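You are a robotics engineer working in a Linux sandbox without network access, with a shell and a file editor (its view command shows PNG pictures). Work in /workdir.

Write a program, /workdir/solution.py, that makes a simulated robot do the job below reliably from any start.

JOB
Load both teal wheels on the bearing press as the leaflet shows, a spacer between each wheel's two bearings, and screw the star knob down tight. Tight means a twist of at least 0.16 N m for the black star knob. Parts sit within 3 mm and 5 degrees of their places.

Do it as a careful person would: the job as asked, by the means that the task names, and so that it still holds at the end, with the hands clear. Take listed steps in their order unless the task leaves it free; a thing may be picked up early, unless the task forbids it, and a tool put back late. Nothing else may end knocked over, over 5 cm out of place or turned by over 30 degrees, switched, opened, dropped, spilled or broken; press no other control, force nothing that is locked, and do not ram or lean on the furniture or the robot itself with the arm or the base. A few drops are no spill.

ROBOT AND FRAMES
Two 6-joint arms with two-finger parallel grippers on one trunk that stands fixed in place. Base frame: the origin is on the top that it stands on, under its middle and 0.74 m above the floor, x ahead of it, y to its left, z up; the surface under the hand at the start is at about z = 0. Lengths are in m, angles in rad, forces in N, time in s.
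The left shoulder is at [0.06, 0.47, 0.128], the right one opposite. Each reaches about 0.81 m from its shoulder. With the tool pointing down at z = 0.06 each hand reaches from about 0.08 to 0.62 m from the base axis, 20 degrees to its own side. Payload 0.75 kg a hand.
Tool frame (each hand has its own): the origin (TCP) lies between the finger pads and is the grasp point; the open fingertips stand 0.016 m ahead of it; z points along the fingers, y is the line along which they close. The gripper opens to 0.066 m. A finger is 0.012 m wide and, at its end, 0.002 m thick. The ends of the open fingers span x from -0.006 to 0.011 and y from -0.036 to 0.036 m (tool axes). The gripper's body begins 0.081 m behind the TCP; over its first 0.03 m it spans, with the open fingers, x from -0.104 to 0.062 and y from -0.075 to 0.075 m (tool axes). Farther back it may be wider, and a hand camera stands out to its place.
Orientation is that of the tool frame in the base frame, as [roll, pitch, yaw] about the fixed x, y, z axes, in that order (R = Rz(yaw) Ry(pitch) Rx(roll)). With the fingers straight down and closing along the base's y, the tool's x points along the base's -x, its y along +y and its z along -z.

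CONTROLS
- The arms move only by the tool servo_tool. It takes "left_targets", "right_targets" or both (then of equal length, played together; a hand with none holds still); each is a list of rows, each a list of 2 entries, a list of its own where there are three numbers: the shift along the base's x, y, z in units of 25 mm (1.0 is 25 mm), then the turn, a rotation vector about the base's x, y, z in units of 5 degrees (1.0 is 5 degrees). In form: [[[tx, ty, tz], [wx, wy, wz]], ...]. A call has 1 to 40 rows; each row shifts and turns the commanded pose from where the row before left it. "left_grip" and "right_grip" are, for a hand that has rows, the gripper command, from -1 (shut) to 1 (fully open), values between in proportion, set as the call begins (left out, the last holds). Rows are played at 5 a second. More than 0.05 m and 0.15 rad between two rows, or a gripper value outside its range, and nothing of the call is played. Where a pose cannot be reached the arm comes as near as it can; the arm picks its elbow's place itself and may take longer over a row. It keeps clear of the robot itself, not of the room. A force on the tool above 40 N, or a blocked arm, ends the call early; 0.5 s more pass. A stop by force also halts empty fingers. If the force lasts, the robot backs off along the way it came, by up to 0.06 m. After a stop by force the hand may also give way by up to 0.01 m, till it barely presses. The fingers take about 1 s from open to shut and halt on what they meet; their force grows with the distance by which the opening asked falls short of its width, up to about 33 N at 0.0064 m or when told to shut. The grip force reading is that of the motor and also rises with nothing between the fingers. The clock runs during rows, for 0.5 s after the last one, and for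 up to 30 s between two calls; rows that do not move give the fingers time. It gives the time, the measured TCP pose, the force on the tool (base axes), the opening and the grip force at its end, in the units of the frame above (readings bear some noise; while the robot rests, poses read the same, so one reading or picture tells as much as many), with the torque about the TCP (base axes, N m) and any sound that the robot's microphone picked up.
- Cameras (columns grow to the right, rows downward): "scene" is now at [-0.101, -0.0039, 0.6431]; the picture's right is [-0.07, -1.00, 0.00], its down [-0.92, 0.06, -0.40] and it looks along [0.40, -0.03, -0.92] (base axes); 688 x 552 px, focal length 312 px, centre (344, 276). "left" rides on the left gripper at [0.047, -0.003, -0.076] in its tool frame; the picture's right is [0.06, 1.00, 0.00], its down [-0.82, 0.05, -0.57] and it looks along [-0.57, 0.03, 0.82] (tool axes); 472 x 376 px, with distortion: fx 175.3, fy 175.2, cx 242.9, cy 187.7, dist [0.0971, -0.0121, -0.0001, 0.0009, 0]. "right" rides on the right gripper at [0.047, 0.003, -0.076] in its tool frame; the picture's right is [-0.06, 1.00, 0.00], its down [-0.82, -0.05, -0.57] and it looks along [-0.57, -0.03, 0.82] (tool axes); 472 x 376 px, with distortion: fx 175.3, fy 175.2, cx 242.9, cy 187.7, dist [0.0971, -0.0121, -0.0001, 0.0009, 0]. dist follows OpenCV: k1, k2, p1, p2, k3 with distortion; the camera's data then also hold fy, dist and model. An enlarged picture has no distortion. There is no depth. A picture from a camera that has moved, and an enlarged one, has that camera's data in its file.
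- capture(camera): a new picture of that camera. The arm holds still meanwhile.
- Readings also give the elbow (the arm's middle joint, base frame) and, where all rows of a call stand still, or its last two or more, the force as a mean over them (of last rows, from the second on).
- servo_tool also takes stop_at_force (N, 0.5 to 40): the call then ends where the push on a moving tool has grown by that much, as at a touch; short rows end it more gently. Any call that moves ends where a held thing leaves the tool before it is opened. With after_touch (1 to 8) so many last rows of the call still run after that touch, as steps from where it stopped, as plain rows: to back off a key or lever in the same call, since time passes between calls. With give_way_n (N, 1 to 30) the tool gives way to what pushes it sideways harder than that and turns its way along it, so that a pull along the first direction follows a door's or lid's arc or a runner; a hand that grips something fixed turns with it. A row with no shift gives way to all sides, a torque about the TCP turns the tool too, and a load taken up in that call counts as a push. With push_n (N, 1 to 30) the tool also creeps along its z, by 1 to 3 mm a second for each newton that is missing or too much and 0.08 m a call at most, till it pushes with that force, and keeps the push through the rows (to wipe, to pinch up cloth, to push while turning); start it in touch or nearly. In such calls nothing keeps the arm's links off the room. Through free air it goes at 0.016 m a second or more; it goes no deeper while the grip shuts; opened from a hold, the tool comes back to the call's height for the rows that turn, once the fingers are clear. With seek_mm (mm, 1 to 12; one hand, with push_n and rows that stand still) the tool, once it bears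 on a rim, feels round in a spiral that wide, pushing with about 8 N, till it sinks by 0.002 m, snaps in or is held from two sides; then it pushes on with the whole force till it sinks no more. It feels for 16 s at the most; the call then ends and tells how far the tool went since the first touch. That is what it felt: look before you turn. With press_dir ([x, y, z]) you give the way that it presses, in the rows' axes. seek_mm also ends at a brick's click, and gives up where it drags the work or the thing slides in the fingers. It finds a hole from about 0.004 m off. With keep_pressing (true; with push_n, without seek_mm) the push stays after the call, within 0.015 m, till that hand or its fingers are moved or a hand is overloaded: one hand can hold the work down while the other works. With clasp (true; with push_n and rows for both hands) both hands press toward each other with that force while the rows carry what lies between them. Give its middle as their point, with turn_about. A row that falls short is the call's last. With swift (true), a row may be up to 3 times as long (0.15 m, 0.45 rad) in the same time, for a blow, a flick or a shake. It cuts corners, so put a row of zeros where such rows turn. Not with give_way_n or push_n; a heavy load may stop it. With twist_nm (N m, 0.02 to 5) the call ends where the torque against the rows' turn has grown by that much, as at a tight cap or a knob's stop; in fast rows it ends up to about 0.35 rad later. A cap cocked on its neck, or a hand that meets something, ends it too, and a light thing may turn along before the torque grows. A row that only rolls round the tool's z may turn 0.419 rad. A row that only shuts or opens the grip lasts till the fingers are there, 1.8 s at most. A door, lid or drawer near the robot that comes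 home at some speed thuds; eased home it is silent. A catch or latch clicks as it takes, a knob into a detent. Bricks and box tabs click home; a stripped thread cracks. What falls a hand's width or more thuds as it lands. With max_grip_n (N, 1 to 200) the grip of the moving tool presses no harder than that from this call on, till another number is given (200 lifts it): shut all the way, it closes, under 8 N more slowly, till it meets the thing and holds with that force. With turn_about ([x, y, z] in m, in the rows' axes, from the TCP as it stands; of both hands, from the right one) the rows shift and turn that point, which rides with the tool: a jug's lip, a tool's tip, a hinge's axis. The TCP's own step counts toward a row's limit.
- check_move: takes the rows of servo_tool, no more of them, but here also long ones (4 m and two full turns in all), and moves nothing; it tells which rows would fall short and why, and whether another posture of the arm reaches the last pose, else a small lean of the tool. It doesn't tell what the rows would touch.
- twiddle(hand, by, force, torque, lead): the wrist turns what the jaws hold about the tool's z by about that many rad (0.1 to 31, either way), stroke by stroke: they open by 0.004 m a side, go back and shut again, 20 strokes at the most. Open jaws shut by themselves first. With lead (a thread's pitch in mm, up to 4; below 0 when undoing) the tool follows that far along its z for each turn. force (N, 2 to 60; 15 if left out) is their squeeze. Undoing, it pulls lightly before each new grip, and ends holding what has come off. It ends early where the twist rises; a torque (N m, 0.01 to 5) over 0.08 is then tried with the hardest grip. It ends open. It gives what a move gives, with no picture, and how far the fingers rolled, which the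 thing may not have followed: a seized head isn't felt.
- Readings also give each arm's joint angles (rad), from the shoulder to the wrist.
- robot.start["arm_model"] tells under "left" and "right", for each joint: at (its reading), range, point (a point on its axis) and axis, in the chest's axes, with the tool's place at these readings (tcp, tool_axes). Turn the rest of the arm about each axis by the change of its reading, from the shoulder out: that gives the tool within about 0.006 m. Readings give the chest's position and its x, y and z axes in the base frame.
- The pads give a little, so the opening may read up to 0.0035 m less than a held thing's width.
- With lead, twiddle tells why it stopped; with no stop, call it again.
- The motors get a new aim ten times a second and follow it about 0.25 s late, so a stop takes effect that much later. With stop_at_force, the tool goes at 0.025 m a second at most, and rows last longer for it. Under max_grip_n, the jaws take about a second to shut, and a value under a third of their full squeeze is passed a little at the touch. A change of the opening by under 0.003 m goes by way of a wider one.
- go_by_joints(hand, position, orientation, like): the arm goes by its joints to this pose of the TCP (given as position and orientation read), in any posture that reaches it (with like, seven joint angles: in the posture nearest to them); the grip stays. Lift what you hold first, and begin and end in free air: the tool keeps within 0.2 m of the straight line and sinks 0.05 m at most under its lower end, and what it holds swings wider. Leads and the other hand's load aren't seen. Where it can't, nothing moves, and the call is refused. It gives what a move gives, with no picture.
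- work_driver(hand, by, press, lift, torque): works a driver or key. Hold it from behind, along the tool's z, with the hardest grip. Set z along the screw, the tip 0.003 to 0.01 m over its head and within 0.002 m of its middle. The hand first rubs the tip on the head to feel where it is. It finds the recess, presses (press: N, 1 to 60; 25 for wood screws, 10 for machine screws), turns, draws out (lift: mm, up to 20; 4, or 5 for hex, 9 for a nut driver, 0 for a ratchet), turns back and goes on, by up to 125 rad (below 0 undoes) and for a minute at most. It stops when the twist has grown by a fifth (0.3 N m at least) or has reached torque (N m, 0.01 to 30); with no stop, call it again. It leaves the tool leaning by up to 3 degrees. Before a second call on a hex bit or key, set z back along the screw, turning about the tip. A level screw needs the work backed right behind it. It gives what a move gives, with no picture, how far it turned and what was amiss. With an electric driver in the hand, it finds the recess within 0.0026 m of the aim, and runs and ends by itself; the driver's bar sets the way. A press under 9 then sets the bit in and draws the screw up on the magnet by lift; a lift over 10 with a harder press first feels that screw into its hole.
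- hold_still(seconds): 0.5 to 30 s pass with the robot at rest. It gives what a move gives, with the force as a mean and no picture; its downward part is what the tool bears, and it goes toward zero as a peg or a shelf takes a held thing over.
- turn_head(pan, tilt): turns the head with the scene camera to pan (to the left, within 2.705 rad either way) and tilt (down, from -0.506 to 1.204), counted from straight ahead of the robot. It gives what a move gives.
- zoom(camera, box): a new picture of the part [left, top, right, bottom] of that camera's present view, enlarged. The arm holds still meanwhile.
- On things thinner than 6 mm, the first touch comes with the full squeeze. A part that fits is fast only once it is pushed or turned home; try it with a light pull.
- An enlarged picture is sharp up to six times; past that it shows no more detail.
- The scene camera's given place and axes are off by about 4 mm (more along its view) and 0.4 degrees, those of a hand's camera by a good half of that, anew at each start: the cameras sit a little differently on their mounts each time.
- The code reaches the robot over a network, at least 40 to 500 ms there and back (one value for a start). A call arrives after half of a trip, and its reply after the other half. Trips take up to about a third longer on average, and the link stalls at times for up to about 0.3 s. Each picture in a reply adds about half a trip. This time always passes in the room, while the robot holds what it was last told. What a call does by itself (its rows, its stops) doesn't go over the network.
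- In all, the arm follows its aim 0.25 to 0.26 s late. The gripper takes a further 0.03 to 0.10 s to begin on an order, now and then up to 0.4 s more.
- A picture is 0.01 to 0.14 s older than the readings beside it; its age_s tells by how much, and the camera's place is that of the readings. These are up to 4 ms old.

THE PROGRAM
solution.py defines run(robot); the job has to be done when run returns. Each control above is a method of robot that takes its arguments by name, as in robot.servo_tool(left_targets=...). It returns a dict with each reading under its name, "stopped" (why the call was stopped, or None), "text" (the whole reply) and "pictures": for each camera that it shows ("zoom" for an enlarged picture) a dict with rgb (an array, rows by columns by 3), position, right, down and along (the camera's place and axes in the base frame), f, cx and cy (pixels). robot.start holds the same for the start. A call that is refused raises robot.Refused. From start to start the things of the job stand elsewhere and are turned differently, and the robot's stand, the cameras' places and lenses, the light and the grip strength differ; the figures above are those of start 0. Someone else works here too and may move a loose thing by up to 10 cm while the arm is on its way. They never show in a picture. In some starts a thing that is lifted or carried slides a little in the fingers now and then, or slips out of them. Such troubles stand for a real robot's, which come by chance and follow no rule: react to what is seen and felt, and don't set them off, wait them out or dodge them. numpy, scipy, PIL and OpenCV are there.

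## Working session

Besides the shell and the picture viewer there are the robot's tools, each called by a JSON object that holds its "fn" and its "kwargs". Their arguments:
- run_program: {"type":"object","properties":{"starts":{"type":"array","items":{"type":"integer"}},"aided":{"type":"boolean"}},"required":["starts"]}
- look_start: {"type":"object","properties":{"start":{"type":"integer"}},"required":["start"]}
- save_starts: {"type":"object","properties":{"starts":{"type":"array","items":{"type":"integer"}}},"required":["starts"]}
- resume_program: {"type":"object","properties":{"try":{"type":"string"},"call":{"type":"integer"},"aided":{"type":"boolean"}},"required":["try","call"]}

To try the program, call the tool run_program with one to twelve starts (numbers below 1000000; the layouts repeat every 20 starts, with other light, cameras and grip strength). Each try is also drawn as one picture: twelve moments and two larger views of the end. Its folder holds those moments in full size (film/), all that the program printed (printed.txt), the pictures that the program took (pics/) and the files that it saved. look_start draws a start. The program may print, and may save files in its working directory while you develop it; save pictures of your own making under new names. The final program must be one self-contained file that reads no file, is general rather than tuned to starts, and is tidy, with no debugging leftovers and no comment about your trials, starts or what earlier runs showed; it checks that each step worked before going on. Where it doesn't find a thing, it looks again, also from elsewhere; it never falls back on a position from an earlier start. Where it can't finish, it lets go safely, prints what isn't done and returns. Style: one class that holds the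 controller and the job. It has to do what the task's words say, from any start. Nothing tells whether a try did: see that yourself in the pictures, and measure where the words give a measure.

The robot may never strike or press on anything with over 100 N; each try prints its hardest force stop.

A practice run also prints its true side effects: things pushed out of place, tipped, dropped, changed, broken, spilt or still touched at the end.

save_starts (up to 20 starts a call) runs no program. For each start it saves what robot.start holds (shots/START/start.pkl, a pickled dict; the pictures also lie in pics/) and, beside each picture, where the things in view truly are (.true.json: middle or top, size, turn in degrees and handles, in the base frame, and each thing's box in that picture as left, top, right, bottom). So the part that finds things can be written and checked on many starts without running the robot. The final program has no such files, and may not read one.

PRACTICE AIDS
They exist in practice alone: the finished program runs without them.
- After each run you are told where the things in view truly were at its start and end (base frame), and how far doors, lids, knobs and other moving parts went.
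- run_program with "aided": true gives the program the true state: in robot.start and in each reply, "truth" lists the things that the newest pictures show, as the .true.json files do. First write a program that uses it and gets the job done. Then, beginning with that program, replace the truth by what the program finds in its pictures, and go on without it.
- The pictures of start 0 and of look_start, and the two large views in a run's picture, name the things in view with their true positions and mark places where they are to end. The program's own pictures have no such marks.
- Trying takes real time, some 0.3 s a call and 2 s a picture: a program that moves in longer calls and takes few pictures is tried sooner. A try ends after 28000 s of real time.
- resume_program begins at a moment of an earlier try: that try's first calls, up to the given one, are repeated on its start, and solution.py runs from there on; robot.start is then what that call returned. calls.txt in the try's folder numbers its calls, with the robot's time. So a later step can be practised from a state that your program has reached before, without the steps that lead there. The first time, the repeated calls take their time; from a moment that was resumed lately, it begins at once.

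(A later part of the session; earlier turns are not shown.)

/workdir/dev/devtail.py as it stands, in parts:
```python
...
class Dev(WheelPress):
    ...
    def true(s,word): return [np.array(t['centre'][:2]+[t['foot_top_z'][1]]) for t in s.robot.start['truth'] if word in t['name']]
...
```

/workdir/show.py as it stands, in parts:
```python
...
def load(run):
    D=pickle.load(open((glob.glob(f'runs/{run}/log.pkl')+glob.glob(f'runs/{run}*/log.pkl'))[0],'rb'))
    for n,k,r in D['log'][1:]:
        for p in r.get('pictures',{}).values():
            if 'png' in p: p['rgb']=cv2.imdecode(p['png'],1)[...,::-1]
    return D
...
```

```bash
cd /workdir && cat src/f_work.py src/z_run.py build.sh; ls runs/038_start201
```

```text
    # ---------------------------------------------------------------- the knob

    def wound_back(self, hand):
        """The azimuth at the rod from which the wrist has the most room to roll clockwise."""
        out = self.rod[hand]["tip"] - self.shoulder(hand)
        return np.arctan2(out[1], out[0]) - 0.5

    def wind(self, hand, by, **options):
        """Rolls the wrist clockwise while the hand sinks with the thread; returns whether it ran through."""
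        place, axes = self.aimed_pose(hand)
        end = self.posture(hand, place - PITCH * by / (2 * np.pi) * UP, axes, self.aim[hand])
        return self.play(hand, *self.sweep(hand, self.aim[hand], end + [0, 0, 0, 0, 0, by * self.sense(hand)]), **options)

    def start_knob(self):
        """Sets the held knob on the cone of the rod's tip, turns it into the thread and lets go."""
        hand, rod = self.hand, self.rod[self.hand]
        azimuth = self.wound_back(hand)
        self.tag = "knob"  # say
        for ahead in (0.7, -1.3, 2.7, 0.7):
            rod["aim"] = ahead * MM * heading(azimuth) - 0.7 * MM * unit(flat(rod["tip"] - self.shoulder(hand)))
            self.centre_over_rod("knob", azimuth, 0)
            self.glide(hand, (ROD + HEIGHT["knob"] - 0.006 - self.height(aimed=True)) * UP, 0.012)
            touched = self.pose(hand)[0]
            self.call("servo_tool", **{hand + "_targets": [[[0, 0, 0], [0, 0, 0]]] * 5}, push_n=6, seek_mm=4)
            self.aim[hand] = self.joints(hand)
            went = self.pose(hand)[0] - touched
            self.say("seek", went * 1000, "sunk %.1f" % ((ROD + HEIGHT["knob"] - self.height()) * 1000), "found at", tool_axes(azimuth, 0).T @ (self.pose(hand)[0] + self.pose(hand)[1] @ self.hold[0] - rod["tip"]) * 1000)
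            if self.holds(hand, "knob") and (went[2] < -2 * MM or np.linalg.norm(flat(went)) < 1.5 * MM):
                break
        else:
            raise RuntimeError("the knob didn't find the rod")
        try:
            self.wind(hand, 5 * LOBE, twist_nm=TIGHT)
        finally:
            self.grip(hand, 0.066)

    def sight_knob(self):
        """The pose of the knob on the rod and whether the rod's end shows in it; None if it doesn't sit there."""
        hand, rod = self.hand, self.rod[self.hand]
        self.level[hand] = rod["level"]
        top, axes = rod["tip"] + 0.01 * UP, tool_axes(self.wound_back(hand) - abs(self.sidestep()), 0)
        self.rise(hand)
        self.play(hand, *self.sweep(hand, self.aim[hand], np.r_[self.aim[hand][:5], self.reach_for(hand, top, axes)[5]]))
        self.travel(hand, top + 0.04 * UP, axes, 2 * MM, gap=0.066)
        view = self.look(hand, top, 0.035)
        place, axes, share = self.examine(view, "knob", top)
        self.say("knob on rod", (place - rod["tip"]) * 1000, "%.2f" % share)
        if share < 0.4 or np.linalg.norm(place - top) > 0.015 or angle(axes[:, 2], UP) > 12 * DEG:
            return None
        # Seen from aside, the rod's bright end shows in the hole only once the knob is down.
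        end, face = self.colour_at(view, place - (HOME[-1] - ROD) * UP, 1.5), self.colour_at(view, place, 9)
        self.say("  end/face", end.mean(), face.mean())
        return place, axes, end.mean() > 1.3 * face.mean()

    def screw(self, top, axes):
        """Turns the knob at this pose, stroke by stroke, till it is tight."""
        hand = self.hand
        first = self.wound_back(hand)
        valley = np.arctan2(axes[1, 0], axes[0, 0])  # with the camera towards a lobe, the fingers lie in valleys
        place, free = top + self.grasp_point("knob", 0), []
        try:
            for _ in range(16):
                tool = tool_axes(first - (first - valley) % LOBE, 0)
                self.move(hand, np.r_[place[:2], self.pose(hand)[0][2]], tool, gap=0.066)
                self.move(hand, place, tool, 1.5 * MM)
                self.grip(hand, 0)
                if not self.holds(hand, "knob"):
                    raise RuntimeError("the knob isn't between the fingers")
                start = self.joints(hand)[5]
                if self.wind(hand, 4 * LOBE, twist_nm=TIGHT):
                    free.append(self.twist(hand))
                else:
                    while self.aim[hand][5] * self.sense(hand) < 2.95 and self.wind(hand, 0.03):
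                        self.say("  twist", self.twist(hand), "%.3f" % self.joints(hand)[5], "free", free)
                        if self.twist(hand) - np.median(free or 0) > 1.6 * TIGHT:
                            return
                turned = (self.joints(hand)[5] - start) * self.sense(hand)
                self.say("stroke", "%.2f" % turned, (self.pose(hand)[0] - place) * 1000, self.state[hand + "_wrist_force"], self.twist(hand), "%.1f" % (self.gap(hand) * 1000))
                place, valley = place - PITCH * turned / (2 * np.pi) * UP, valley - turned
                self.grip(hand, 0.066)
            raise RuntimeError("the knob doesn't get tight")
        finally:
            self.grip(hand, 0.066)

    def twist(self, hand):
        """The torque with which the hand turns clockwise, seen from above."""
        return self.state[hand + "_torque"][2]

    def fasten(self):
        """Screws the knob down tight and checks that it has come home; returns whether it is on the rod."""
        before = self.sight_knob()
        if before:
            self.screw(*before[:2])
            after = self.sight_knob()
            if not after or not after[2] and (before[0] - after[0])[2] < 5 * MM:
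                raise RuntimeError("the knob is tight, but hasn't come down to its place")
        return before is not None

    # ---------------------------------------------------------------- the job

    def review(self):
        """Surveys the bench anew, and follows the press if it has been moved."""
        before = self.press
        self.tag = "survey"  # say
        self.survey()
        self.say("survey", self.press["place"] * 1000, " ".join("%s%s" % (t["kind"][:2], (t["place"][:2] * 1000).astype(int)) for t in self.things if t["kind"] != "peg"))
        if before and np.linalg.norm(self.press["place"] - before["place"]) > 0.008:
            for rod in self.rod.values():
                rod["tip"] = rod["tip"] + self.press["place"] - before["place"]
        for hand in HANDS:
            if not self.loaded and hand not in self.rod and self.reaches_rod(hand, LEAN):
                self.tag = "rod"  # say
                self.take_over(hand)
                self.sight_rod(hand)

    def finish(self, kind):
        """Sees to it that the part just let go of is home; returns whether it is on the rod at all."""
        return self.hand in self.rod and (self.fasten() if kind == "knob" else self.seat(kind))

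    def load(self, kind):
        """Takes the job on from where it stands till the next part is home."""
        if self.hand and not self.holds(self.hand, kind):
            if self.finish(kind):
                return
            self.hand = None
        self.fetch(kind)
        if kind == "knob":
            self.start_knob()
        else:
            self.thread(kind)
        if not self.finish(kind):
            raise RuntimeError(f"the {kind} isn't on the rod")

    def attempt(self, action, *arguments):
        """Runs an action; tells what went wrong, if anything, and returns whether it went through."""
        try:
            action(*arguments)
            return True
        except (RuntimeError, ValueError, self.robot.Refused) as trouble:
            print(f"Step {self.loaded + 1}: {trouble}.")
            self.say("TROUBLE", trouble)
            return False

    def let_go(self):
        """Puts down what is still held, and takes the hands clear."""
        if self.hand and self.holds(self.hand, ORDER[self.loaded]):
            self.attempt(self.set_down, ORDER[self.loaded], self.hand, LEAN)
        for hand in HANDS:
            self.attempt(self.park, hand)

    def work(self):
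        while self.loaded < len(ORDER) and self.troubles < 9:
            mapped = (self.loaded and not self.troubles) or self.attempt(self.review)
            if mapped and self.attempt(self.load, ORDER[self.loaded]):
                self.loaded += 1
                self.hand, self.left_at, self.tried, self.phantoms, self.troubles = None, None, [], [], 0
            else:
                self.troubles += 1
                if self.hand and self.left_at is None and not self.holds(self.hand, ORDER[self.loaded]):
                    self.left_at = self.pose(self.hand)[0]
        self.let_go()
        if self.loaded < len(ORDER):
            print("Not done: " + ", ".join(ORDER[self.loaded:]) + " still to be put on, and the knob to be tightened.")
        else:
            print("Both wheels are loaded and the knob is tight.")


def run(robot):
    WheelPress(robot).work()
#!/bin/bash
cd /workdir
if [ -n "$1" ]; then cat src/[a-y]_*.py dev/devtail.py dev/$1.py > solution.py
else cat src/*.py | grep -v -E '^\s*self\.say\(|# say$' > solution.py; fi
python3 -m py_compile solution.py
calls.txt
film
film.png
log.pkl
pics
printed.txt
solution.py
```

```bash
cd /workdir && grep -v '^ *$' runs/038_start201/printed.txt | cut -c1-220 | sed -n 28,150p
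```

```text
[76 139s] held [-1.42 -0.01  0.17] [-0.11 -0.08] 12.0
[80 146s]   tip [ 0.2 -0.3] 0.72
[83 150s]   tip [ 0.6 -0.1] 0.30 off part [ -0.66   0.93 -16.68]
[86 155s]   tip [ 0.9 -1. ] 0.28 off part [  0.05   0.16 -17.7 ]
[91 164s]   tip [ 1.1 -1.6] 0.30 off part [  0.02  -0.07 -17.38]
[95 171s]   tip [ 0.8 -0.1] 0.30 off part [  0.28   0.39 -17.49]
[96 174s] entered 11.8 aim [-0.24 -0.66]
[97 177s] release at 4.4 0
[102 185s]   tip [-0.4 -0.2] 0.76
[103 185s] on rod spacer [-2.19 -2.03  7.74] 0.70 ray -3.1
[103 185s] --- wheel right [ 328. -224.   52.] tilt [0. 0.]
[107 192s]   examine wheel [ 329.05 -225.8    54.89] tilt [-2.32  0.17] 0.99
[112 199s]   examine wheel [ 324.73 -225.61   53.73] tilt [ 1.12 -0.22] 1.00
[113 199s]   az 358 False
[116 204s]   down [-0.06 -0.18  2.04]
[119 208s] held [-2.15  0.01  1.34] [-1.19 -0.26] 31.1
[123 215s]   tip [-0.5  0.1] 0.50
[126 217s]   tip [ 0.  -1.7] 0.34 off part [ -0.35  -0.9  -32.68]
[129 220s]   tip [ 0.4 -0.9] 0.37 off part [ -0.5    0.15 -31.98]
[132 222s]   tip [-0.1 -0.1] 0.37 off part [ -0.78   0.81 -32.69]
[135 225s]   tip [-0.1 -0.2] 0.34 off part [ -0.59   1.1  -32.  ]
[136 228s] entered 12.1 aim [-0.24 -0.66]
[138 234s] release at -0.1 1
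[143 242s]   tip [0.  2.6] 0.78
[144 242s] on rod wheel [-0.68 -0.69  0.07] 0.94 ray -3.3
[144 242s] --- bearing left [205.8 172.2  29. ] tilt [0. 0.]
[149 255s]   examine bearing [213.37 154.63  36.67] tilt [0.51 1.76] 1.00
[150 255s]   az -35 False
[156 265s]   down [-0.2   0.97  0.87]
[159 269s] held [ 1.07 -0.02  0.51] [-0.34  0.08] 20.9
[163 275s]   tip [-0.7 -4. ] 0.70
[166 280s]   tip [0.5 1.8] 0.28 off part [  0.11   2.33 -13.39]
[169 285s]   tip [0.2 1.8] 0.28 off part [  0.01   1.96 -15.23]
[171 287s]   tip [0.2 1.6] 0.30 off part [  0.32   2.03 -13.43]
[173 290s]   tip [ 0.4 -0.2] 0.32 off part [ -0.35  -0.23 -15.82]
[174 293s] entered 12.4 aim [-0.25  0.65]
[175 296s] release at 10.0 0
[180 303s]   tip [-0.8 -3.3] 0.67
[181 303s] on rod bearing [-0.12 -0.86  1.04] 0.80 ray 2.9
[181 303s] --- drift left [132.11 232.2   22.  ] tilt [-3.37 -1.69]
[185 312s]   examine drift [145.38 209.54  25.54] tilt [-1.39  3.94] 0.94
[186 312s]   az -44 False
  [201] STOP servo_tool stopped in row 7 (left hand): the force on the tool changed by as much
[202 339s]   down [-0.84 -2.44  5.72]
Step 5: the fingers didn't get down beside the drift.
[202 339s] TROUBLE the fingers didn't get down beside the drift
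[211 345s] survey [233.5   -5.26  42.5 ] wh[330 192] dr[ 126 -168] dr[132 232] be[ 205 -146] be[205 112] sp[205 232] kn[ 281 -336]
[211 345s] --- drift right [ 126.99 -168.98   22.  ] tilt [-2.26  1.04]
[215 361s]   examine drift [ 119.65 -172.22   12.63] tilt [0.92 1.49] 0.92
[216 361s]   az 49 False
Step 5: the drift doesn't show where it should be.
[220 368s] TROUBLE the drift doesn't show where it should be
[229 374s] survey [233.47  -5.26  42.5 ] wh[330 192] dr[  74 -201] dr[132 232] be[ 205 -146] be[205 112] sp[205 232] kn[ 281 -336]
[229 374s] --- drift right [  74.05 -201.32   22.  ] tilt [-1.98  1.19]
[233 390s]   examine drift [  64.98 -206.04   10.81] tilt [-0.57 -3.45] 1.00
[234 390s]   az 403 False
[237 396s]   down [0.18 0.91 0.93]
[240 400s] held [-1.64 -0.05  1.1 ] [-0.75 -0.04] 28.4
[242 402s] SET DOWN [ 210. -270.   26.] lean 26
  [245] STOP servo_tool stopped in row 6 (right hand): the force on the tool changed by as muc
[247 414s] --- drift right [ 210. -270.   26.] tilt [ 0. -0.]
[251 420s]   examine drift [ 214.19 -277.31   30.84] tilt [ 26.52 -19.01] 0.79
[256 428s]   examine drift [ 223.   -281.3    33.72] tilt [ 25.16 -17.65] 0.84
[257 428s]   az 684 False
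[261 435s]   down [-0.98 -0.49 -0.78]
[264 439s] held [-1.05 -0.17 -1.5 ] [0.59 3.78] 28.8
[269 449s]   tip [-0.8  3.2] 0.76
[271 451s]   tip [ 0.8 -0.1] 0.36 off part [ -0.01   1.05 -21.98]
[272 454s] entered 10.0 aim [-0.24 -0.66]
[273 457s] release at 6.1 0
[278 464s]   tip [-1.2 -0.7] 0.79
[279 464s] on rod drift [-0.62 -0.54  0.92] 0.61 ray -1.7
[279 464s] --- bearing right [ 205.8 -146.4   29. ] tilt [0. 0.]
[283 471s]   examine bearing [ 198.37 -146.63   30.25] tilt [1.13 0.41] 1.00
[284 471s]   az 37 False
[290 480s]   down [0.11 0.6  0.56]
[293 484s] held [-0.67 -0.01  1.58] [-0.07 -0.01] 20.9
[297 490s]   tip [-0.1 -0.2] 0.73
[302 499s]   tip [0.7 0. ] 0.30 off part [ -0.31   1.   -13.41]
[306 506s]   tip [0.3 0.2] 0.38 off part [  0.04   1.37 -16.2 ]
[307 509s] entered 11.5 aim [-0.24 -0.66]
[308 511s] release at 4.0 0
[313 518s]   tip [ 0.1 -0.6] 0.78
[314 518s] on rod bearing [-0.85 -0.64  1.05] 0.80 ray -2.2
[314 518s] --- spacer left [205.5 232.   32. ] tilt [0. 0.]
[319 530s]   examine spacer [218.79 215.28  38.15] tilt [-1.93  4.12] 0.59
[319 530s]   spacer on peg True size says 24.1
[320 530s]   az -30 False
[326 540s]   down [ 0.1  -0.23 -0.52]
[329 543s] held [-0.61  0.08 -0.88] [ 0.01 -0.19] 12.0
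[334 552s]   tip [ 0. -1.] 0.62
[337 557s]   tip [-0.3  1.5] 0.28 off part [ -0.39   2.34 -18.2 ]
[339 559s]   tip [-0.4  1.7] 0.30 off part [ -0.18   1.88 -18.83]
[343 566s]   tip [ 0.1 -0.2] 0.41 off part [  0.5    0.24 -18.02]
[346 570s]   tip [ 1.4 -1.4] 0.32 off part [  0.23  -0.82 -20.39]
[347 574s] entered 12.9 aim [-0.25  0.65]
[348 576s] release at 3.3 0
[353 582s]   tip [-1.7 -2.3] 0.67
[354 582s] on rod spacer [-1.15  0.88  5.07] 0.62 ray 0.9
[354 582s] --- wheel left [330. 192.  52.] tilt [0. 0.]
[360 597s]   examine wheel [317.47 206.74  43.52] tilt [ 3.87 -4.31] 0.98
[365 604s]   examine wheel [313.72 200.45  38.69] tilt [ 4.03 -4.42] 0.97
[366 604s]   az 263 False
[378 625s]   down [-0.93  0.21  1.01]
[381 629s] held [0.07 0.12 1.57] [-2.61 -0.41] 31.1
[387 646s]   tip [-1.1 -0.8] 0.56
[390 648s]   tip [0.2 2.2] 0.54 off part [  0.03   3.04 -31.25]
[396 657s]   tip [-0.2  0.3] 0.50 off part [ -1.37   1.57 -33.21]
[401 664s]   tip [-0.1 -0.4] 0.48 off part [ -0.04  -0.4  -30.73]
[402 667s] entered 9.8 aim [-0.25  0.65]
[404 672s] release at 3.3 1
[410 681s]   tip [-0.4 -3.8] 0.64
[411 681s] on rod wheel [ 0.15 -0.52 -2.1 ] 0.99 ray -0.8
[411 681s] --- bearing left [205.8 112.2  29. ] tilt [0. 0.]
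[415 688s]   examine bearing [210.64  97.99  34.16] tilt [-0.15 -0.23] 1.00
[416 688s]   az -39 False
[421 695s]   down [0.33 0.39 0.68]
[424 699s] held [-0.99 -0.06  0.44] [-0.07  0.18] 20.7
[428 705s]   tip [-0.4 -1.7] 0.59
[433 714s]   tip [-0.4  0.9] 0.33 off part [  0.28   1.06 -15.75]
[435 716s]   tip [0.1 0. ] 0.33 off part [  0.67   0.42 -15.02]
[439 723s]   tip [ 0.4 -0.2] 0.37 off part [ -0.25   0.65 -16.07]
[444 732s]   tip [ 0.8 -0.1] 0.34 off part [ -0.46   0.96 -15.25]
```

View /workdir/runs/038_start201/film.png

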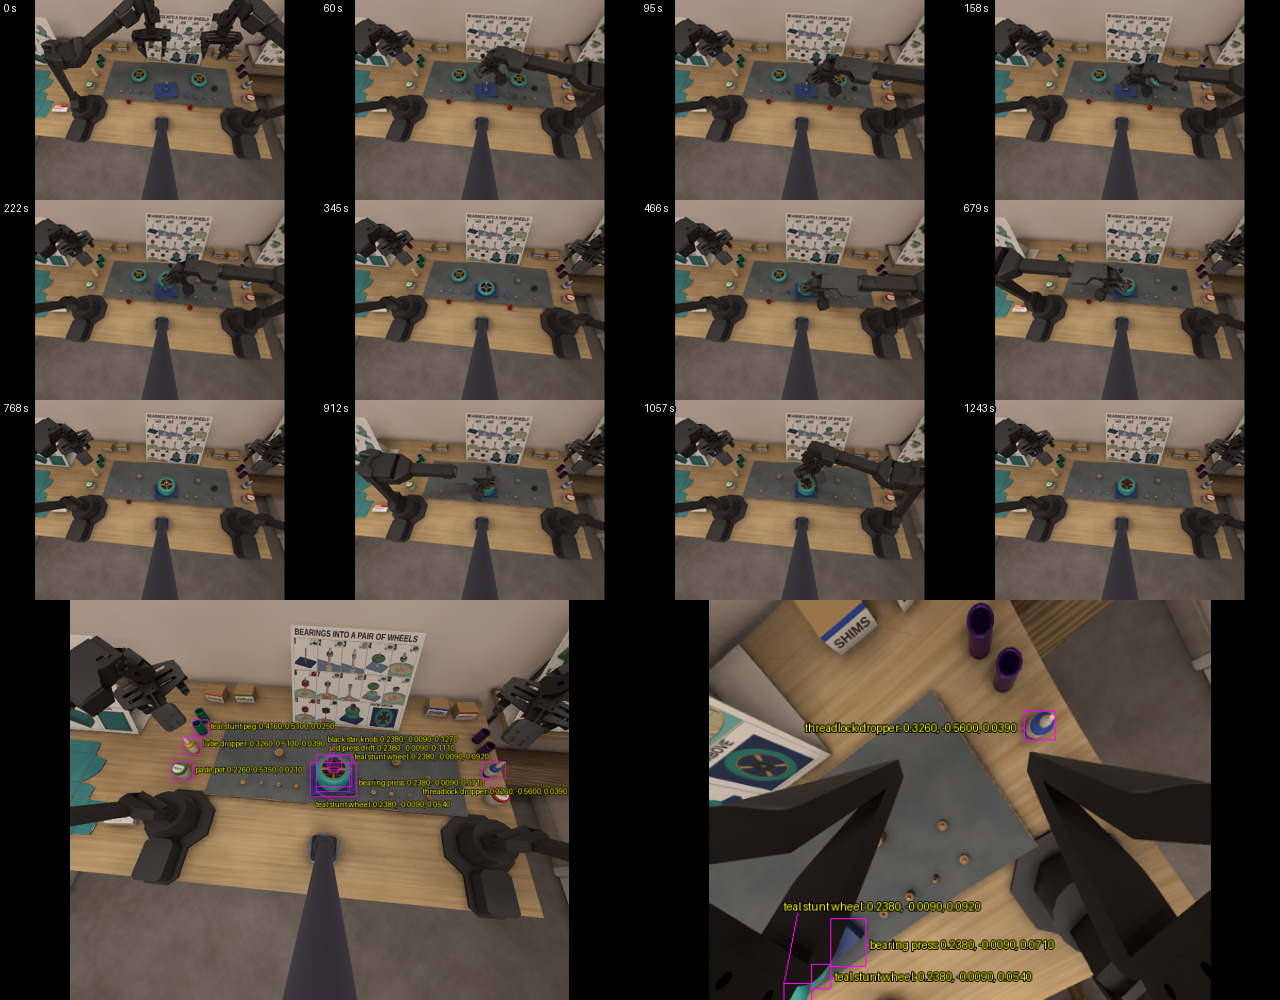

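```bash
cd /workdir && grep -v '^ *$' runs/038_start201/printed.txt | cut -c1-220 | sed -n '1,27p;150,260p'
```

```text
[13 21s] survey [233.74  -5.47  42.5 ] wh[ 328 -224] wh[330 192] dr[ 126 -168] dr[132 232] be[205 172] be[ 205 -146] be[ 205 -206] be[205 112] sp[ 205 -265] sp[205 232] kn[ 281 -336]
[18 37s]   tip [-10.8  -5.5] 0.66
[18 37s]   tip [ 6.2 17.5] 0.09
[21 42s]   tip [-10.7  -6.5] 0.73
[21 42s]   tip [ 10.  -17.9] 0.21
[21 42s] left rod [242.45 -10.81 133.11] [-4.11  7.02  0.01]
[27 56s]   tip [ 0.7 -3.8] 0.63
[27 56s]   tip [-15.6 -16. ] 0.64
[30 60s]   tip [-0.1 -3.9] 0.49
[30 60s]   tip [ -7.1 -10.2] 0.10
[30 60s] right rod [232.07  -2.53 129.79] [-2.53 -0.26  0.  ]
[30 60s] --- bearing right [ 205.8 -206.4   29. ] tilt [0. 0.]
[34 71s]   examine bearing [ 199.03 -205.96   30.37] tilt [ 0.95 -0.29] 1.00
[35 71s]   az 32 False
[44 87s]   down [-0.08  1.11  1.51]
[47 91s] held [-1.52  0.01  0.45] [-0.2  -0.21] 21.1
[51 97s]   tip [ 0.  -0.7] 0.73
[54 102s]   tip [-0.1  0.3] 0.39 off part [ -0.39   0.67 -14.51]
[55 105s] entered 12.7 aim [-0.24 -0.66]
[56 108s] release at 9.8 0
[61 116s]   tip [ 0.5 -0.6] 0.74
[62 116s] on rod bearing [-1.17 -0.54  1.51] 0.80 ray -3.1
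[62 116s] --- spacer right [ 205. -265.   32.] tilt [0. 0.]
[66 126s]   examine spacer [ 199.3  -266.01   33.77] tilt [-1.91  1.59] 0.78
[66 126s]   spacer on peg True size says 23.0
[67 126s]   az 371 False
[73 135s]   down [-0.01  0.08  0.78]
[444 732s]   tip [ 0.8 -0.1] 0.34 off part [ -0.46   0.96 -15.25]
[445 735s] entered 3.4 aim [-0.25  0.65]
Step 9: the bearing doesn't show where it should be.
[446 735s] TROUBLE the bearing doesn't show where it should be
[455 741s] survey [232.75  -5.42  42.5 ] dr[132 232] kn[ 281 -336]
[458 753s]   tip [ 1.4 -2.4] 0.72
Step 9: the bearing doesn't show where it should be.
[463 762s] TROUBLE the bearing doesn't show where it should be
[472 768s] survey [233.    -5.74  42.5 ] dr[132 232] kn[ 281 -336]
[473 768s] SET DOWN [210. 240.  19.] lean 27
  [476] STOP servo_tool stopped in row 13 (left hand): the force on the tool changed by as muc
[478 788s] --- bearing left [210. 240.  19.] tilt [-0. -0.]
[482 794s]   examine bearing [211.65 237.75  26.94] tilt [0.01 0.25] 1.00
[483 794s]   az -28 False
  [489] STOP servo_tool stopped in row 7 (left hand): the force on the tool changed by as much
[489 804s]   down [-0.15  0.42  1.14]
[492 808s] held [-1.54 -0.01  0.94] [-0.05  0.22] 21.0
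[497 817s]   tip [-3.4  3.7] 0.47
[499 820s]   tip [ 0.4 -0.5] 0.35 off part [  0.92   0.16 -15.86]
[502 824s]   tip [ 0.6 -0.8] 0.41 off part [  0.35  -0.01 -15.37]
[503 827s] entered 13.2 aim [-0.25  0.65]
[504 828s] release at 10.1 0
[509 835s]   tip [-2.5  1.3] 0.46
[510 835s] on rod bearing [ 0.31 -2.15 -5.45] 0.80 ray 0.5
[510 835s] --- drift left [132.1  232.14  22.  ] tilt [-3.38 -1.98]
[514 842s]   examine drift [145.07 209.49  25.62] tilt [-1.28  3.97] 0.93
[515 842s]   az -45 False
  [525] STOP servo_tool stopped in row 8 (left hand): the force on the tool changed by as much
  [526] STOP servo_tool stopped in row 5 (left hand): the force on the tool passed its limit a
[526 860s]   down [-1.6  -2.66  6.14]
Step 10: the fingers didn't get down beside the drift.
[526 860s] TROUBLE the fingers didn't get down beside the drift
[535 865s] survey [232.95  -5.71  42.5 ] dr[132 232] kn[ 281 -336]
[535 865s] --- drift left [132.11 232.2   22.  ] tilt [-3.34 -1.75]
[539 878s]   examine drift [148.45 206.78  23.02] tilt [-0.88  3.01] 0.96
[540 878s]   az 1 False
[550 894s]   down [-1.02 -0.74 -0.65]
[553 898s] held [-0.56  0.04 -0.23] [ 0.28 -4.19] 29.1
[558 907s]   tip [ 3.9 -5.5] 0.70
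[560 909s]   tip [-0.8  2.3] 0.32 off part [ -1.03   2.32 -22.68]
[564 916s]   tip [0.  0.6] 0.37 off part [ -0.67   0.75 -22.29]
[568 923s]   tip [0.9 0.4] 0.43 off part [ -0.22   0.44 -22.89]
[570 925s]   tip [-1.1 -0.5] 0.50 off part [ -0.47   0.11 -20.9 ]
[571 928s] entered 9.2 aim [-0.25  0.65]
[573 932s] release at 1.9 1
[578 938s]   tip [ 1.7 -4.4] 0.80
[579 938s] on rod drift [-1.76  0.45  2.84] 0.67 ray -1.5
[579 938s] --- knob right [ 281.44 -336.53   32.  ] tilt [-1.36 -0.21]
[584 948s]   examine knob [ 283.51 -339.72   34.42] tilt [4.44 0.58] 0.73
[585 948s]   az 327 False
[588 954s]   down [ 0.33 -0.57  0.43]
[591 958s] held [-2.1   0.5  -1.69] [-3.94 -2.01] 35.2
[595 966s]   tip [ 2.9 -0.6] 0.41
  [601] STOP servo_tool stopped in row 5 (right hand): it sank and bears again, or is held fro
[601 991s] seek [ 1.2  1.5 -1.7] sunk 3.7 found at [  1.89  -2.56 -12.31]
  [602] STOP servo_tool stopped in row 4 (right hand): the held thing left the tool; the comma
Step 11: the hand was stopped as it rose.
[602 993s] TROUBLE the hand was stopped as it rose
[610 997s] survey [233.21  -6.59  42.5 ] kn[ 30 -19]
[614 1010s]   examine knob [236.83  -3.66 144.8 ] tilt [0.81 2.25] 0.63
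[614 1010s] knob on rod [ 1.26 -0.04 15.  ] 0.63
[614 1010s]   end/face 0.12528063 0.2061822
[618 1024s] stroke 4.18 [-1.73  0.26 -1.1 ] [-0.4, 0.5, 2.2] 0.01 35.4
[623 1047s] stroke 4.17 [-2.13  0.56 -1.66] [-0.5, 0.5, 3.1] 0.06 34.3
[628 1069s] stroke 4.18 [-0.83  0.26 -2.23] [0.2, -2.3, 2.1] 0.05 35.3
[634 1094s] stroke 4.18 [-4.23  1.96 -0.7 ] [-2.1, -4.8, 0.8] 0.04 34.3
[639 1116s] stroke 4.18 [-3.23  1.56 -0.37] [0.1, 1.7, 8.6] 0.01 34.2
[644 1138s] stroke 4.18 [-4.13  1.76 -4.14] [1.7, 4.1, 4.8] 0.05 35.2
[650 1163s] stroke 4.18 [-2.43  0.96 -1.21] [-0.9, -2.9, 0.6] 0.08 34.1
[655 1184s] stroke 4.17 [-2.63  1.16 -3.18] [2.6, 6.2, 7.9] 0.08 34.8
[661 1209s] stroke 4.16 [-1.13  0.26 -2.75] [-1.2, -4.1, -0.2] 0.14 35.6
  [666] STOP servo_tool stopped in row 3 (right hand): the torque grew by the amount asked; th
[667 1225s]   twist 0.03 -2.423 free [0.01, 0.06, 0.05, 0.04, 0.01, 0.05, 0.08, 0.08, 0.14]
[668 1226s]   twist 0.22 -2.415 free [0.01, 0.06, 0.05, 0.04, 0.01, 0.05, 0.08, 0.08, 0.14]
[669 1227s]   twist 0.31 -2.385 free [0.01, 0.06, 0.05, 0.04, 0.01, 0.05, 0.08, 0.08, 0.14]
[676 1237s]   examine knob [236.17  -3.6  136.55] tilt [-2.56  4.31] 0.58
[676 1237s] knob on rod [0.6  0.03 6.76] 0.58
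[676 1237s]   end/face 0.76766413 0.2044859
Both wheels are loaded and the knob is tight.
[677 1243s] END 11
```

```bash
cd /workdir && cat t13.py; python3 t13.py 038_start201 left 186 203 2>&1 | cut -c1-220 | head -60
```

```text
exec(open('/workdir/show.py').read().split('if __name__')[0])
np.set_printoptions(precision=1,suppress=True,linewidth=200)
D=load(sys.argv[1]); h=sys.argv[2]
for i in range(int(sys.argv[3]),int(sys.argv[4])+1):
    n,k,r=D['log'][i]
    if h+'_targets' in k:
        rows=np.array(k[h+'_targets']); print(i,len(rows),rows[:,0].sum(0)*25,np.array(r[h+'_position'])*1000,(np.array(r[h+'_joint angles'])[JOINTS]*1000).astype(int),r[h+'_wrist_force'],'%.1f'%(r[h+'_finger_gap']*1000),(r['stopped'] or '')[:22])
    elif n not in('zoom','servo_tool','capture'): print(i,n,k,r['text'][:700])
Traceback (most recent call last):
  File "/workdir/t13.py", line 7, in <module>
    rows=np.array(k[h+'_targets']); print(i,len(rows),rows[:,0].sum(0)*25,np.array(r[h+'_position'])*1000,(np.array(r[h+'_joint angles'])[JOINTS]*1000).astype(int),r[h+'_wrist_force'],'%.1f'%(r[h+'_finger_gap']*1000),(r[
                                                                                   ~^^^^^^^^^^^^^^^
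KeyError: 'left_position'
```

```bash
cd /workdir && sed -i "s/if h+'_targets' in k:/if h+'_targets' in k and n=='servo_tool':/" t13.py && python3 t13.py 038_start201 left 186 203 2>&1 | cut -c1-220 | head -60;  python3 t13.py 038_start201 left 515 527 2>&1 | cut -c1-220 | head -60; ls runs/038_start201/pics | sed -n '1,400p' | tr '\n' ' ' | cut -c1-1500
```

```text
186 check_move {'left_targets': [[[0.07785902569530379, -0.2625778939185741, 0.6851984980546166], [-0.04409739623416582, 0.083509222434561, 0.06456159353904671]], [[0.09966369640351802, -0.21060156588664114, 0.7057213863
187 9 [ 50.1 -51.1 -43.2] [139.8 216.7  53.4] [ 1597  -258  2595  -785   656 -1751] [-0.4, -0.8, 3.8] 41.7 
188 7 [-1.1 -0.6 -0.5] [137.9 216.3  52.6] [ 1604  -257  2597  -791   654 -1735] [0.5, -1.8, 2.9] 41.7 
190 7 [ 1.1 13.2 -6.5] [139.1 230.2  44.6] [ 1602  -272  2648  -817   639 -1700] [-1.1, -3.4, 1.1] 41.7 
191 7 [ 0.1 -0.5  1. ] [138.8 229.3  47.1] [ 1604  -283  2648  -815   639 -1705] [-0.2, -0.2, 2.1] 41.7 
193 7 [-1.4 -0.2 -0.9] [136.7 228.3  46.4] [ 1609  -278  2646  -813   635 -1705] [0.3, -0.8, 2.1] 41.7 
194 7 [ 0.5  0.5 -0.3] [137.  229.7  45.8] [ 1609  -281  2649  -812   637 -1707] [-0.4, -0.2, 4.1] 41.7 
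195 7 [ 0.4 -0.3  0. ] [138.4 229.8  45.2] [ 1606  -274  2648  -819   637 -1695] [-0.1, 0.1, 2.2] 41.7 
196 7 [-0.5 -0.4  0.4] [138.7 229.4  46.1] [ 1604  -278  2646  -813   639 -1705] [0.9, 0.4, 3.8] 41.7 
198 7 [-0.7  0.2  0.2] [137.7 228.5  46.4] [ 1609  -276  2644  -817   641 -1702] [-1.5, -1.0, 3.3] 41.7 
199 7 [-0.1  0.6 -0.1] [137.2 228.5  46.4] [ 1611  -276  2644  -813   642 -1703] [-0.3, -0.3, 3.7] 41.7 
200 7 [ 0.2  0.6 -0.1] [137.5 229.6  45.4] [ 1609  -276  2648  -815   639 -1700] [1.1, -0.9, 2.4] 41.7 
201 7 [ -0.   -0.  -23.2] [136.7 228.5  27.6] [ 1614  -204  2676  -935   574 -1562] [0.0, 2.4, 3.3] 41.9 stopped in row 7 (left
202 5 [-0.  -0.  -6.4] [136.7 227.1  27.9] [ 1621  -202  2676  -960   574 -1506] [-10.9, 17.9, 31.6] 43.4 
203 10 [  0.    0.  172.1] [138.  229.8 187.3] [ 1607  -560  2313  -497  1150 -2187] [0.1, -1.5, -3.9] 41.8 
515 check_move {'left_targets': [[[0.07170079954190278, -0.26187333337928553, 0.6875683687725226], [-0.0593677273648624, 0.0967756940891242, 0.051141465517626286]], [[0.09406650193571675, -0.2089366028286399, 0.709304527
516 9 [ 49.4 -50.6 -42.4] [138.7 217.   53.9] [ 1606  -260  2599  -794   661 -1733] [-0.3, 0.1, 3.7] 41.7 
517 7 [-0.3 -1.  -0.9] [137.6 215.9  52.7] [ 1607  -255  2597  -792   656 -1737] [1.7, 0.5, 1.9] 41.7 
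519 7 [ 1.2 13.2 -6.5] [138.9 228.9  46.8] [ 1604  -276  2642  -812   642 -1717] [-0.7, 0.0, 2.1] 41.7 
521 7 [-1.1  0.8 -0.7] [136.5 230.4  44.4] [ 1614  -276  2653  -826   637 -1689] [1.0, 1.5, 0.1] 41.7 
522 7 [ 0.8 -0.4  0.9] [138.4 229.6  45.3] [ 1607  -274  2649  -824   639 -1695] [0.5, 1.5, 1.6] 41.7 
524 7 [-0.9 -0.2  0.5] [137.9 229.2  47.4] [ 1606  -284  2646  -810   641 -1710] [-0.6, -0.1, 2.8] 41.7 
525 8 [ -0.   -0.  -25.3] [137.3 229.4  27.9] [ 1613  -208  2676  -934   576 -1559] [-0.4, 1.9, 3.3] 42.3 stopped in row 8 (left
526 5 [-0.  -0.  -6.8] [135.7 226.8  28.2] [ 1625  -202  2677  -963   574 -1496] [-3.2, 1.5, 6.2] 46.7 stopped in row 5 (left
527 10 [  0.    0.  171.8] [136.3 227.5 195.9] [ 1627  -565  2292  -510  1169 -2150] [0.7, -1.4, -4.3] 43.6 
000_left.json 000_left.png 000_right.json 000_right.png 000_scene.json 000_scene.png 009_scene.json 009_scene.png 010_zoom.json 010_zoom.png 011_zoom.json 011_zoom.png 012_zoom.json 012_zoom.png 013_zoom.json 013_zoom.png 014_zoom.json 014_zoom.png 015_zoom.json 015_zoom.png 020_zoom.json 020_zoom.png 021_zoom.json 021_zoom.png 025_zoom.json 025_zoom.png 032_zoom.json 032_zoom.png 033_zoom.json 033_zoom.png 037_zoom.json 037_zoom.png 043_zoom.json 043_zoom.png 050_zoom.json 050_zoom.png 054_zoom.json 054_zoom.png 059_zoom.json 059_zoom.png 064_zoom.json 064_zoom.png 068_zoom.json 068_zoom.png 077_zoom.json 077_zoom.png 078_zoom.json 078_zoom.png 083_zoom.json 083_zoom.png 086_zoom.json 086_zoom.png 090_zoom.json 090_zoom.png 095_zoom.json 095_zoom.png 099_zoom.json 099_zoom.png 103_zoom.json 103_zoom.png 106_zoom.json 106_zoom.png 112_zoom.json 112_zoom.png 117_zoom.json 117_zoom.png 125_zoom.json 125_zoom.png 126_zoom.json 126_zoom.png 131_zoom.json 131_zoom.png 136_zoom.json 136_zoom.png 140_zoom.json 140_zoom.png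 144_zoom.json 144_zoom.png 149_zoom.json 149_zoom.png 151_zoom.json 151_zoom.png 152_zoom.json 152_zoom.png 154_zoom.json 154_zoom.png 155_zoom.json 155_zoom.png 158_zoom.json 158_zoom.png 159_zoom.json 159_zoom.png 161_zoom.json 161_zoom.png 162_zoom.json 162_zoom.png 171_zoom.json 171_zoom.png 172_zoom.json 172_zoom.png 178_zoom.json 178_zoom.png 181_zoom.json 181_zoom.png 184_zoom.json 184_zoom.png 189_zoom.json 189_zoom.png 193_zoom.json 193_zoom.png 197_zoom.
```

```bash
cd /workdir && cat mk.py; python3 mk.py 3 430 038_start201:185,189,192,197,520,523 
```

```text
"""mk.py cols width run:call[r] ..."""
exec(open('/workdir/show.py').read().split('if __name__')[0])
C={}; ims=[]
for a in sys.argv[3:]:
    run,ns=a.split(':')
    if run not in C: C[run]=load(run)
    for n in ns.split(','): ims.append(tile(C[run],max(i for i,l in enumerate(C[run]['log']) if i<=int(n.rstrip('r')) and l[2].get('pictures')),int(sys.argv[2]),not n.endswith('r')))
sheet(ims,int(sys.argv[1]))
```

View /workdir/m.png

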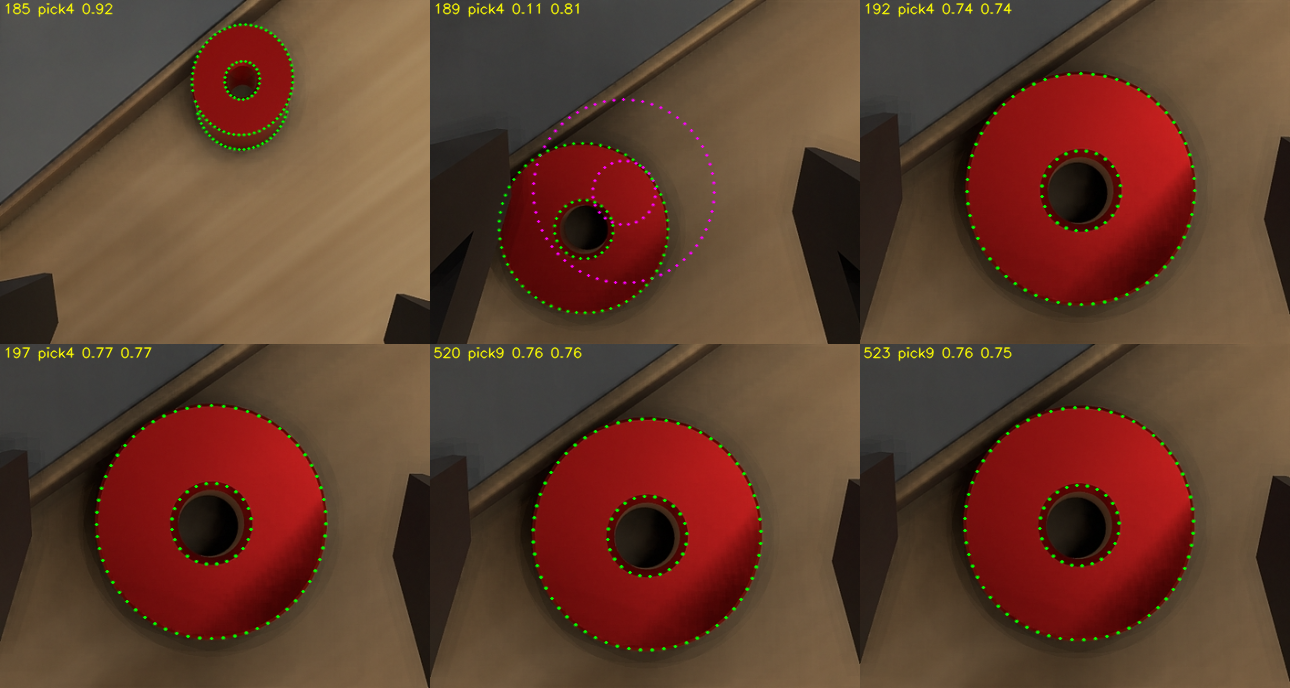

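```bash
cd /workdir && ls shots | tr '\n' ' '; python3 - <<'E'
import json,glob
for n in range(20):
    fs=glob.glob(f'shots/{n}/**/*scene*.true.json',recursive=True)
    if not fs: print(n,'none'); continue
    T=json.load(open(fs[0]))
    T=T if isinstance(T,list) else T.get('things',T)
    if n==0: print(T[0])
    out=[]
    for t in T:
        nm=t.get('name','')
        if 'drift' in nm or 'board' in nm or 'knob' in nm or 'kit' in nm:
            p=t.get('middle') or t.get('top') or t.get('position')
            out.append('%s %s %s'%(nm[-5:],[round(1000*x) for x in p],[round(1000*x) for x in t.get('size',[])]))
    print(n,' | '.join(out))
E
```

```text
0 1 10 11 12 13 14 15 16 17 18 19 2 3 4 5 6 7 8 9 {'name': 'bearing press', 'centre': [0.251, -0.02, 0.071], 'size': [0.15, 0.11, 0.117], 'yaw': -90.0, 'tilt': 0, 'foot_top_z': [0.012, 0.129], 'box': [307, 211, 377, 265]}Traceback (most recent call last):
  File "<stdin>", line 13, in <module>
TypeError: 'NoneType' object is not iterable
```

```bash
cd /workdir && python3 - <<'E'
import json,glob
for n in range(20):
    fs=glob.glob(f'shots/{n}/**/*scene*.true.json',recursive=True)
    if not fs: print(n,'none'); continue
    T=json.load(open(fs[0]))
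    T=T if isinstance(T,list) else T.get('things',T)
    out=[]
    for t in T:
        nm=t.get('name','')
        if 'drift' in nm or 'board' in nm or 'knob' in nm or 'kit' in nm:
            p=t['centre']
            out.append('%s %s t%s'%(nm[-5:],[round(1000*x) for x in p],t.get('tilt')))
    print(n,' | '.join(out))
E
```

```text
0 drift [179, 271, 19] t0 | drift [108, -290, 7] t0 |  knob [281, -340, 26] t0 | board [311, -20, 18] t0
1 drift [135, 233, 7] t0 | drift [130, -175, 7] t0 |  knob [281, -340, 26] t0 | board [311, -20, 18] t0
2 drift [160, 267, 7] t0 | drift [277, -362, 19] t0 |  knob [331, -290, 26] t0 | board [361, 30, 18] t0
3 drift [135, 233, 7] t0 | drift [139, -305, 13] t29 |  knob [281, -340, 26] t0 | board [311, -20, 18] t0
4 drift [343, 300, 19] t0 | drift [122, -329, 7] t0 |  knob [297, -348, 23] t25 | board [311, -20, 18] t0
5 drift [108, -1, 7] t0 | drift [198, -413, 19] t0 |  knob [281, -340, 26] t0 | board [311, -20, 18] t0
6 drift [282, 359, 19] t0 | drift [131, 0, 15] t46 |  knob [261, -337, 26] t0 | board [297, -17, 18] t0
7 drift [198, 147, 19] t0 | drift [334, -418, 19] t0 |  knob [315, -350, 26] t0 | board [348, -30, 18] t0
8 drift [222, 368, 19] t0 | drift [183, -347, 19] t0 |  knob [273, -308, 26] t0 | board [306, 12, 18] t0
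9 drift [405, 87, 19] t0 | drift [189, -244, 15] t46 |  knob [327, -320, 26] t0 | board [351, 1, 18] t0
10 drift [165, 247, 7] t0 | drift [160, -54, 7] t0 |  knob [331, -290, 26] t0 | board [361, 30, 18] t0
11 drift [403, 82, 19] t0 | drift [201, -330, 19] t0 |  knob [315, -325, 22] t15 | board [350, 13, 18] t0
12 drift [127, 183, 7] t0 | drift [150, -142, 19] t0 |  knob [271, -316, 26] t0 | board [303, 3, 18] t0
13 drift [371, 102, 19] t0 | drift [128, -148, 7] t0 |  knob [281, -340, 26] t0 | board [311, -20, 18] t0
14 drift [275, 116, 19] t0 | drift [129, -241, 15] t40 |  knob [284, -326, 22] t14 | board [297, 4, 18] t0
15 drift [266, 324, 19] t0 | drift [332, -106, 19] t0 |  knob [265, -305, 26] t0 | board [299, 14, 18] t0
16 drift [424, 104, 19] t0 | drift [117, -72, 7] t0 |  knob [281, -290, 26] t0 | board [311, 30, 18] t0
17 drift [410, 76, 19] t0 | drift [382, -43, 19] t0 |  knob [342, -324, 22] t20 | board [357, 11, 18] t0
18 drift [275, 306, 19] t0 | drift [150, -63, 19] t0 |  knob [269, -312, 22] t14 | board [302, -10, 18] t0
19 drift [228, 433, 19] t0 | drift [243, -351, 19] t0 |  knob [321, -292, 26] t0 | board [350, 28, 18] t0
```

```bash
cd /workdir && for d in runs/02[5-9]* runs/03*; do grep -B1 -A3 -E '\] seek ' $d/printed.txt 2>/dev/null | grep -E 'STOP|seek|TROUBLE' | cut -c1-130 | sed "s/^/${d#runs/} /"; done | grep -v 'torque grew' | head -120
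```

```text
027_start0 [38 754s] (0, 0) from [-0.61 -0.79] pressed 2.5 at [0.89 1.71] seek 3.4 at [1.19 1.61] 17s {"right joints allow a turn about the t
027_start0 [46 784s] (1.5, 0) from [ 1.87 -1.39] pressed 2.3 at [0.97 1.91] seek 3.7 at [0.97 1.91] 17s {"right joints allow a turn about the
027_start0   [52] STOP servo_tool stopped in row 5 (right hand): it sank and bears again, or is held fro
027_start0 [52 806s] (-1.5, 0) from [-1.28 -0.35] pressed -0.9 at [-1.28  0.45] seek 2.6 at [1.22 1.85] 14s {"right joints allow a turn about
027_start0 [60 836s] (0, 1.5) from [-0.25  1.01] pressed 2.7 at [1.75 1.71] seek 3.4 at [1.65 1.41] 17s {"right joints allow a turn about the
027_start0   [66] STOP servo_tool stopped in row 5 (right hand): it sank and bears again, or is held fro
027_start0 [66 854s] (0, -1.5) from [-0.1  -1.89] pressed -0.8 at [ 0.2  -0.79] seek 2.8 at [1.6  1.81] 10s {"right joints allow a turn about
027_start0 [72 879s] (3, 0) from [ 2.83 -0.9 ] pressed 2.7 at [1.63 1.7 ] seek 3.4 at [1.73 1.4 ] 17s {"right joints allow a turn about the t
027_start0 [78 905s] (-3, 0) from [-3.65 -0.64] pressed -1.0 at [-3.85  0.36] seek -1.0 at [ 1.95 -2.54] 17s {"right joints allow a turn abou
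027_start0 [85 933s] (0, 3) from [0.11 2.55] pressed 2.7 at [1.51 1.75] seek 3.6 at [1.51 1.65] 17s {"right joints allow a turn about the too
027_start0 [91 958s] (0, -3) from [-0.78 -3.82] pressed -0.3 at [-0.98 -3.32] seek -0.5 at [ 3.32 -6.82] 17s {"right joints allow a turn abou
028_start0 [102 884s] seek [-0.1 -0.2 -0.8] 3.3
029_start0 [101 884s] seek [ 0.  -0.5 -1.1] sunk 3.8 found at [  1.35   0.22 -12.17]
031_start142 [517 974s] seek [ 0.  -1.2 -1.9] sunk 2.0 found at [  3.07   1.32 -14.01]
031_start144   [432] STOP servo_tool stopped in row 5 (right hand): it sank and bears again, or is held fro
031_start144 [432 871s] seek [ 1.7  1.4 -2.6] sunk 6.6 found at [ 1.96 -1.87 -9.41]
031_start154   [512] STOP servo_tool stopped in row 5 (right hand): it sank and bears again, or is held fro
031_start154 [512 930s] seek [-1.7  0.9 -4.5] sunk 9.2 found at [-0.34 -1.92 -6.81]
035_start162 [533 947s] seek [-1.3  0.9 -0.3] sunk -0.6 found at [  0.28   1.71 -16.61]
035_start162 [547 984s] seek [-0.9  0.3 -0.6] sunk -0.4 found at [ -0.94   1.38 -16.37]
035_start165 [376 704s] seek [ 0.2  0.5 -1.5] sunk 3.6 found at [  1.36  -0.97 -12.39]
036_start183 [683 1340s] seek [ 0.6  0.5 -1.7] sunk 1.0 found at [  0.77   0.45 -15.01]
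036_start186   [584] STOP servo_tool stopped in row 5 (right hand): it sank and bears again, or is held fro
036_start186 [584 1139s] seek [ 1.1  1.  -1.7] sunk 0.2 found at [  3.14  -1.69 -15.76]
036_start190 [927 1867s] seek [-0.3 -0.1 -1.1] sunk -2.6 found at [  0.55  -1.09 -18.62]
036_start199   [766] STOP servo_tool stopped in row 5 (left hand): it sank and bears again, or is held from
036_start199 [766 1544s] seek [ 0.1 -1.9 -1.6] sunk 3.5 found at [  2.27  -1.79 -12.53]
036_start199 [781 1584s] seek [ 0.2  0.  -1.4] sunk 3.4 found at [ -0.14  -1.9  -12.62]
038_start201   [601] STOP servo_tool stopped in row 5 (right hand): it sank and bears again, or is held fro
038_start201 [601 991s] seek [ 1.2  1.5 -1.7] sunk 3.7 found at [  1.89  -2.56 -12.31]
038_start201   [602] STOP servo_tool stopped in row 4 (right hand): the held thing left the tool; the comma
038_start201 [602 993s] TROUBLE the hand was stopped as it rose
038_start204   [473] STOP servo_tool stopped in row 5 (right hand): it sank and bears again, or is held fro
038_start204 [473 928s] seek [-1.9  2.5 -3.3] sunk 4.3 found at [  0.92  -3.88 -11.7 ]
038_start208   [404] STOP servo_tool stopped in row 5 (right hand): it sank and bears again, or is held fro
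038_start208 [404 707s] seek [ 2.   1.9 -4.5] sunk 9.1 found at [ 2.45 -1.34 -6.92]
038_start209   [430] STOP servo_tool stopped in row 5 (right hand): it sank and bears again, or is held fro
038_start209 [430 800s] seek [ 2.2  0.9 -4. ] sunk -0.9 found at [  2.49   0.83 -16.9 ]
038_start211 [557 994s] seek [ 1.1 -1.  -3.7] sunk 4.4 found at [  1.49   0.15 -11.58]
```

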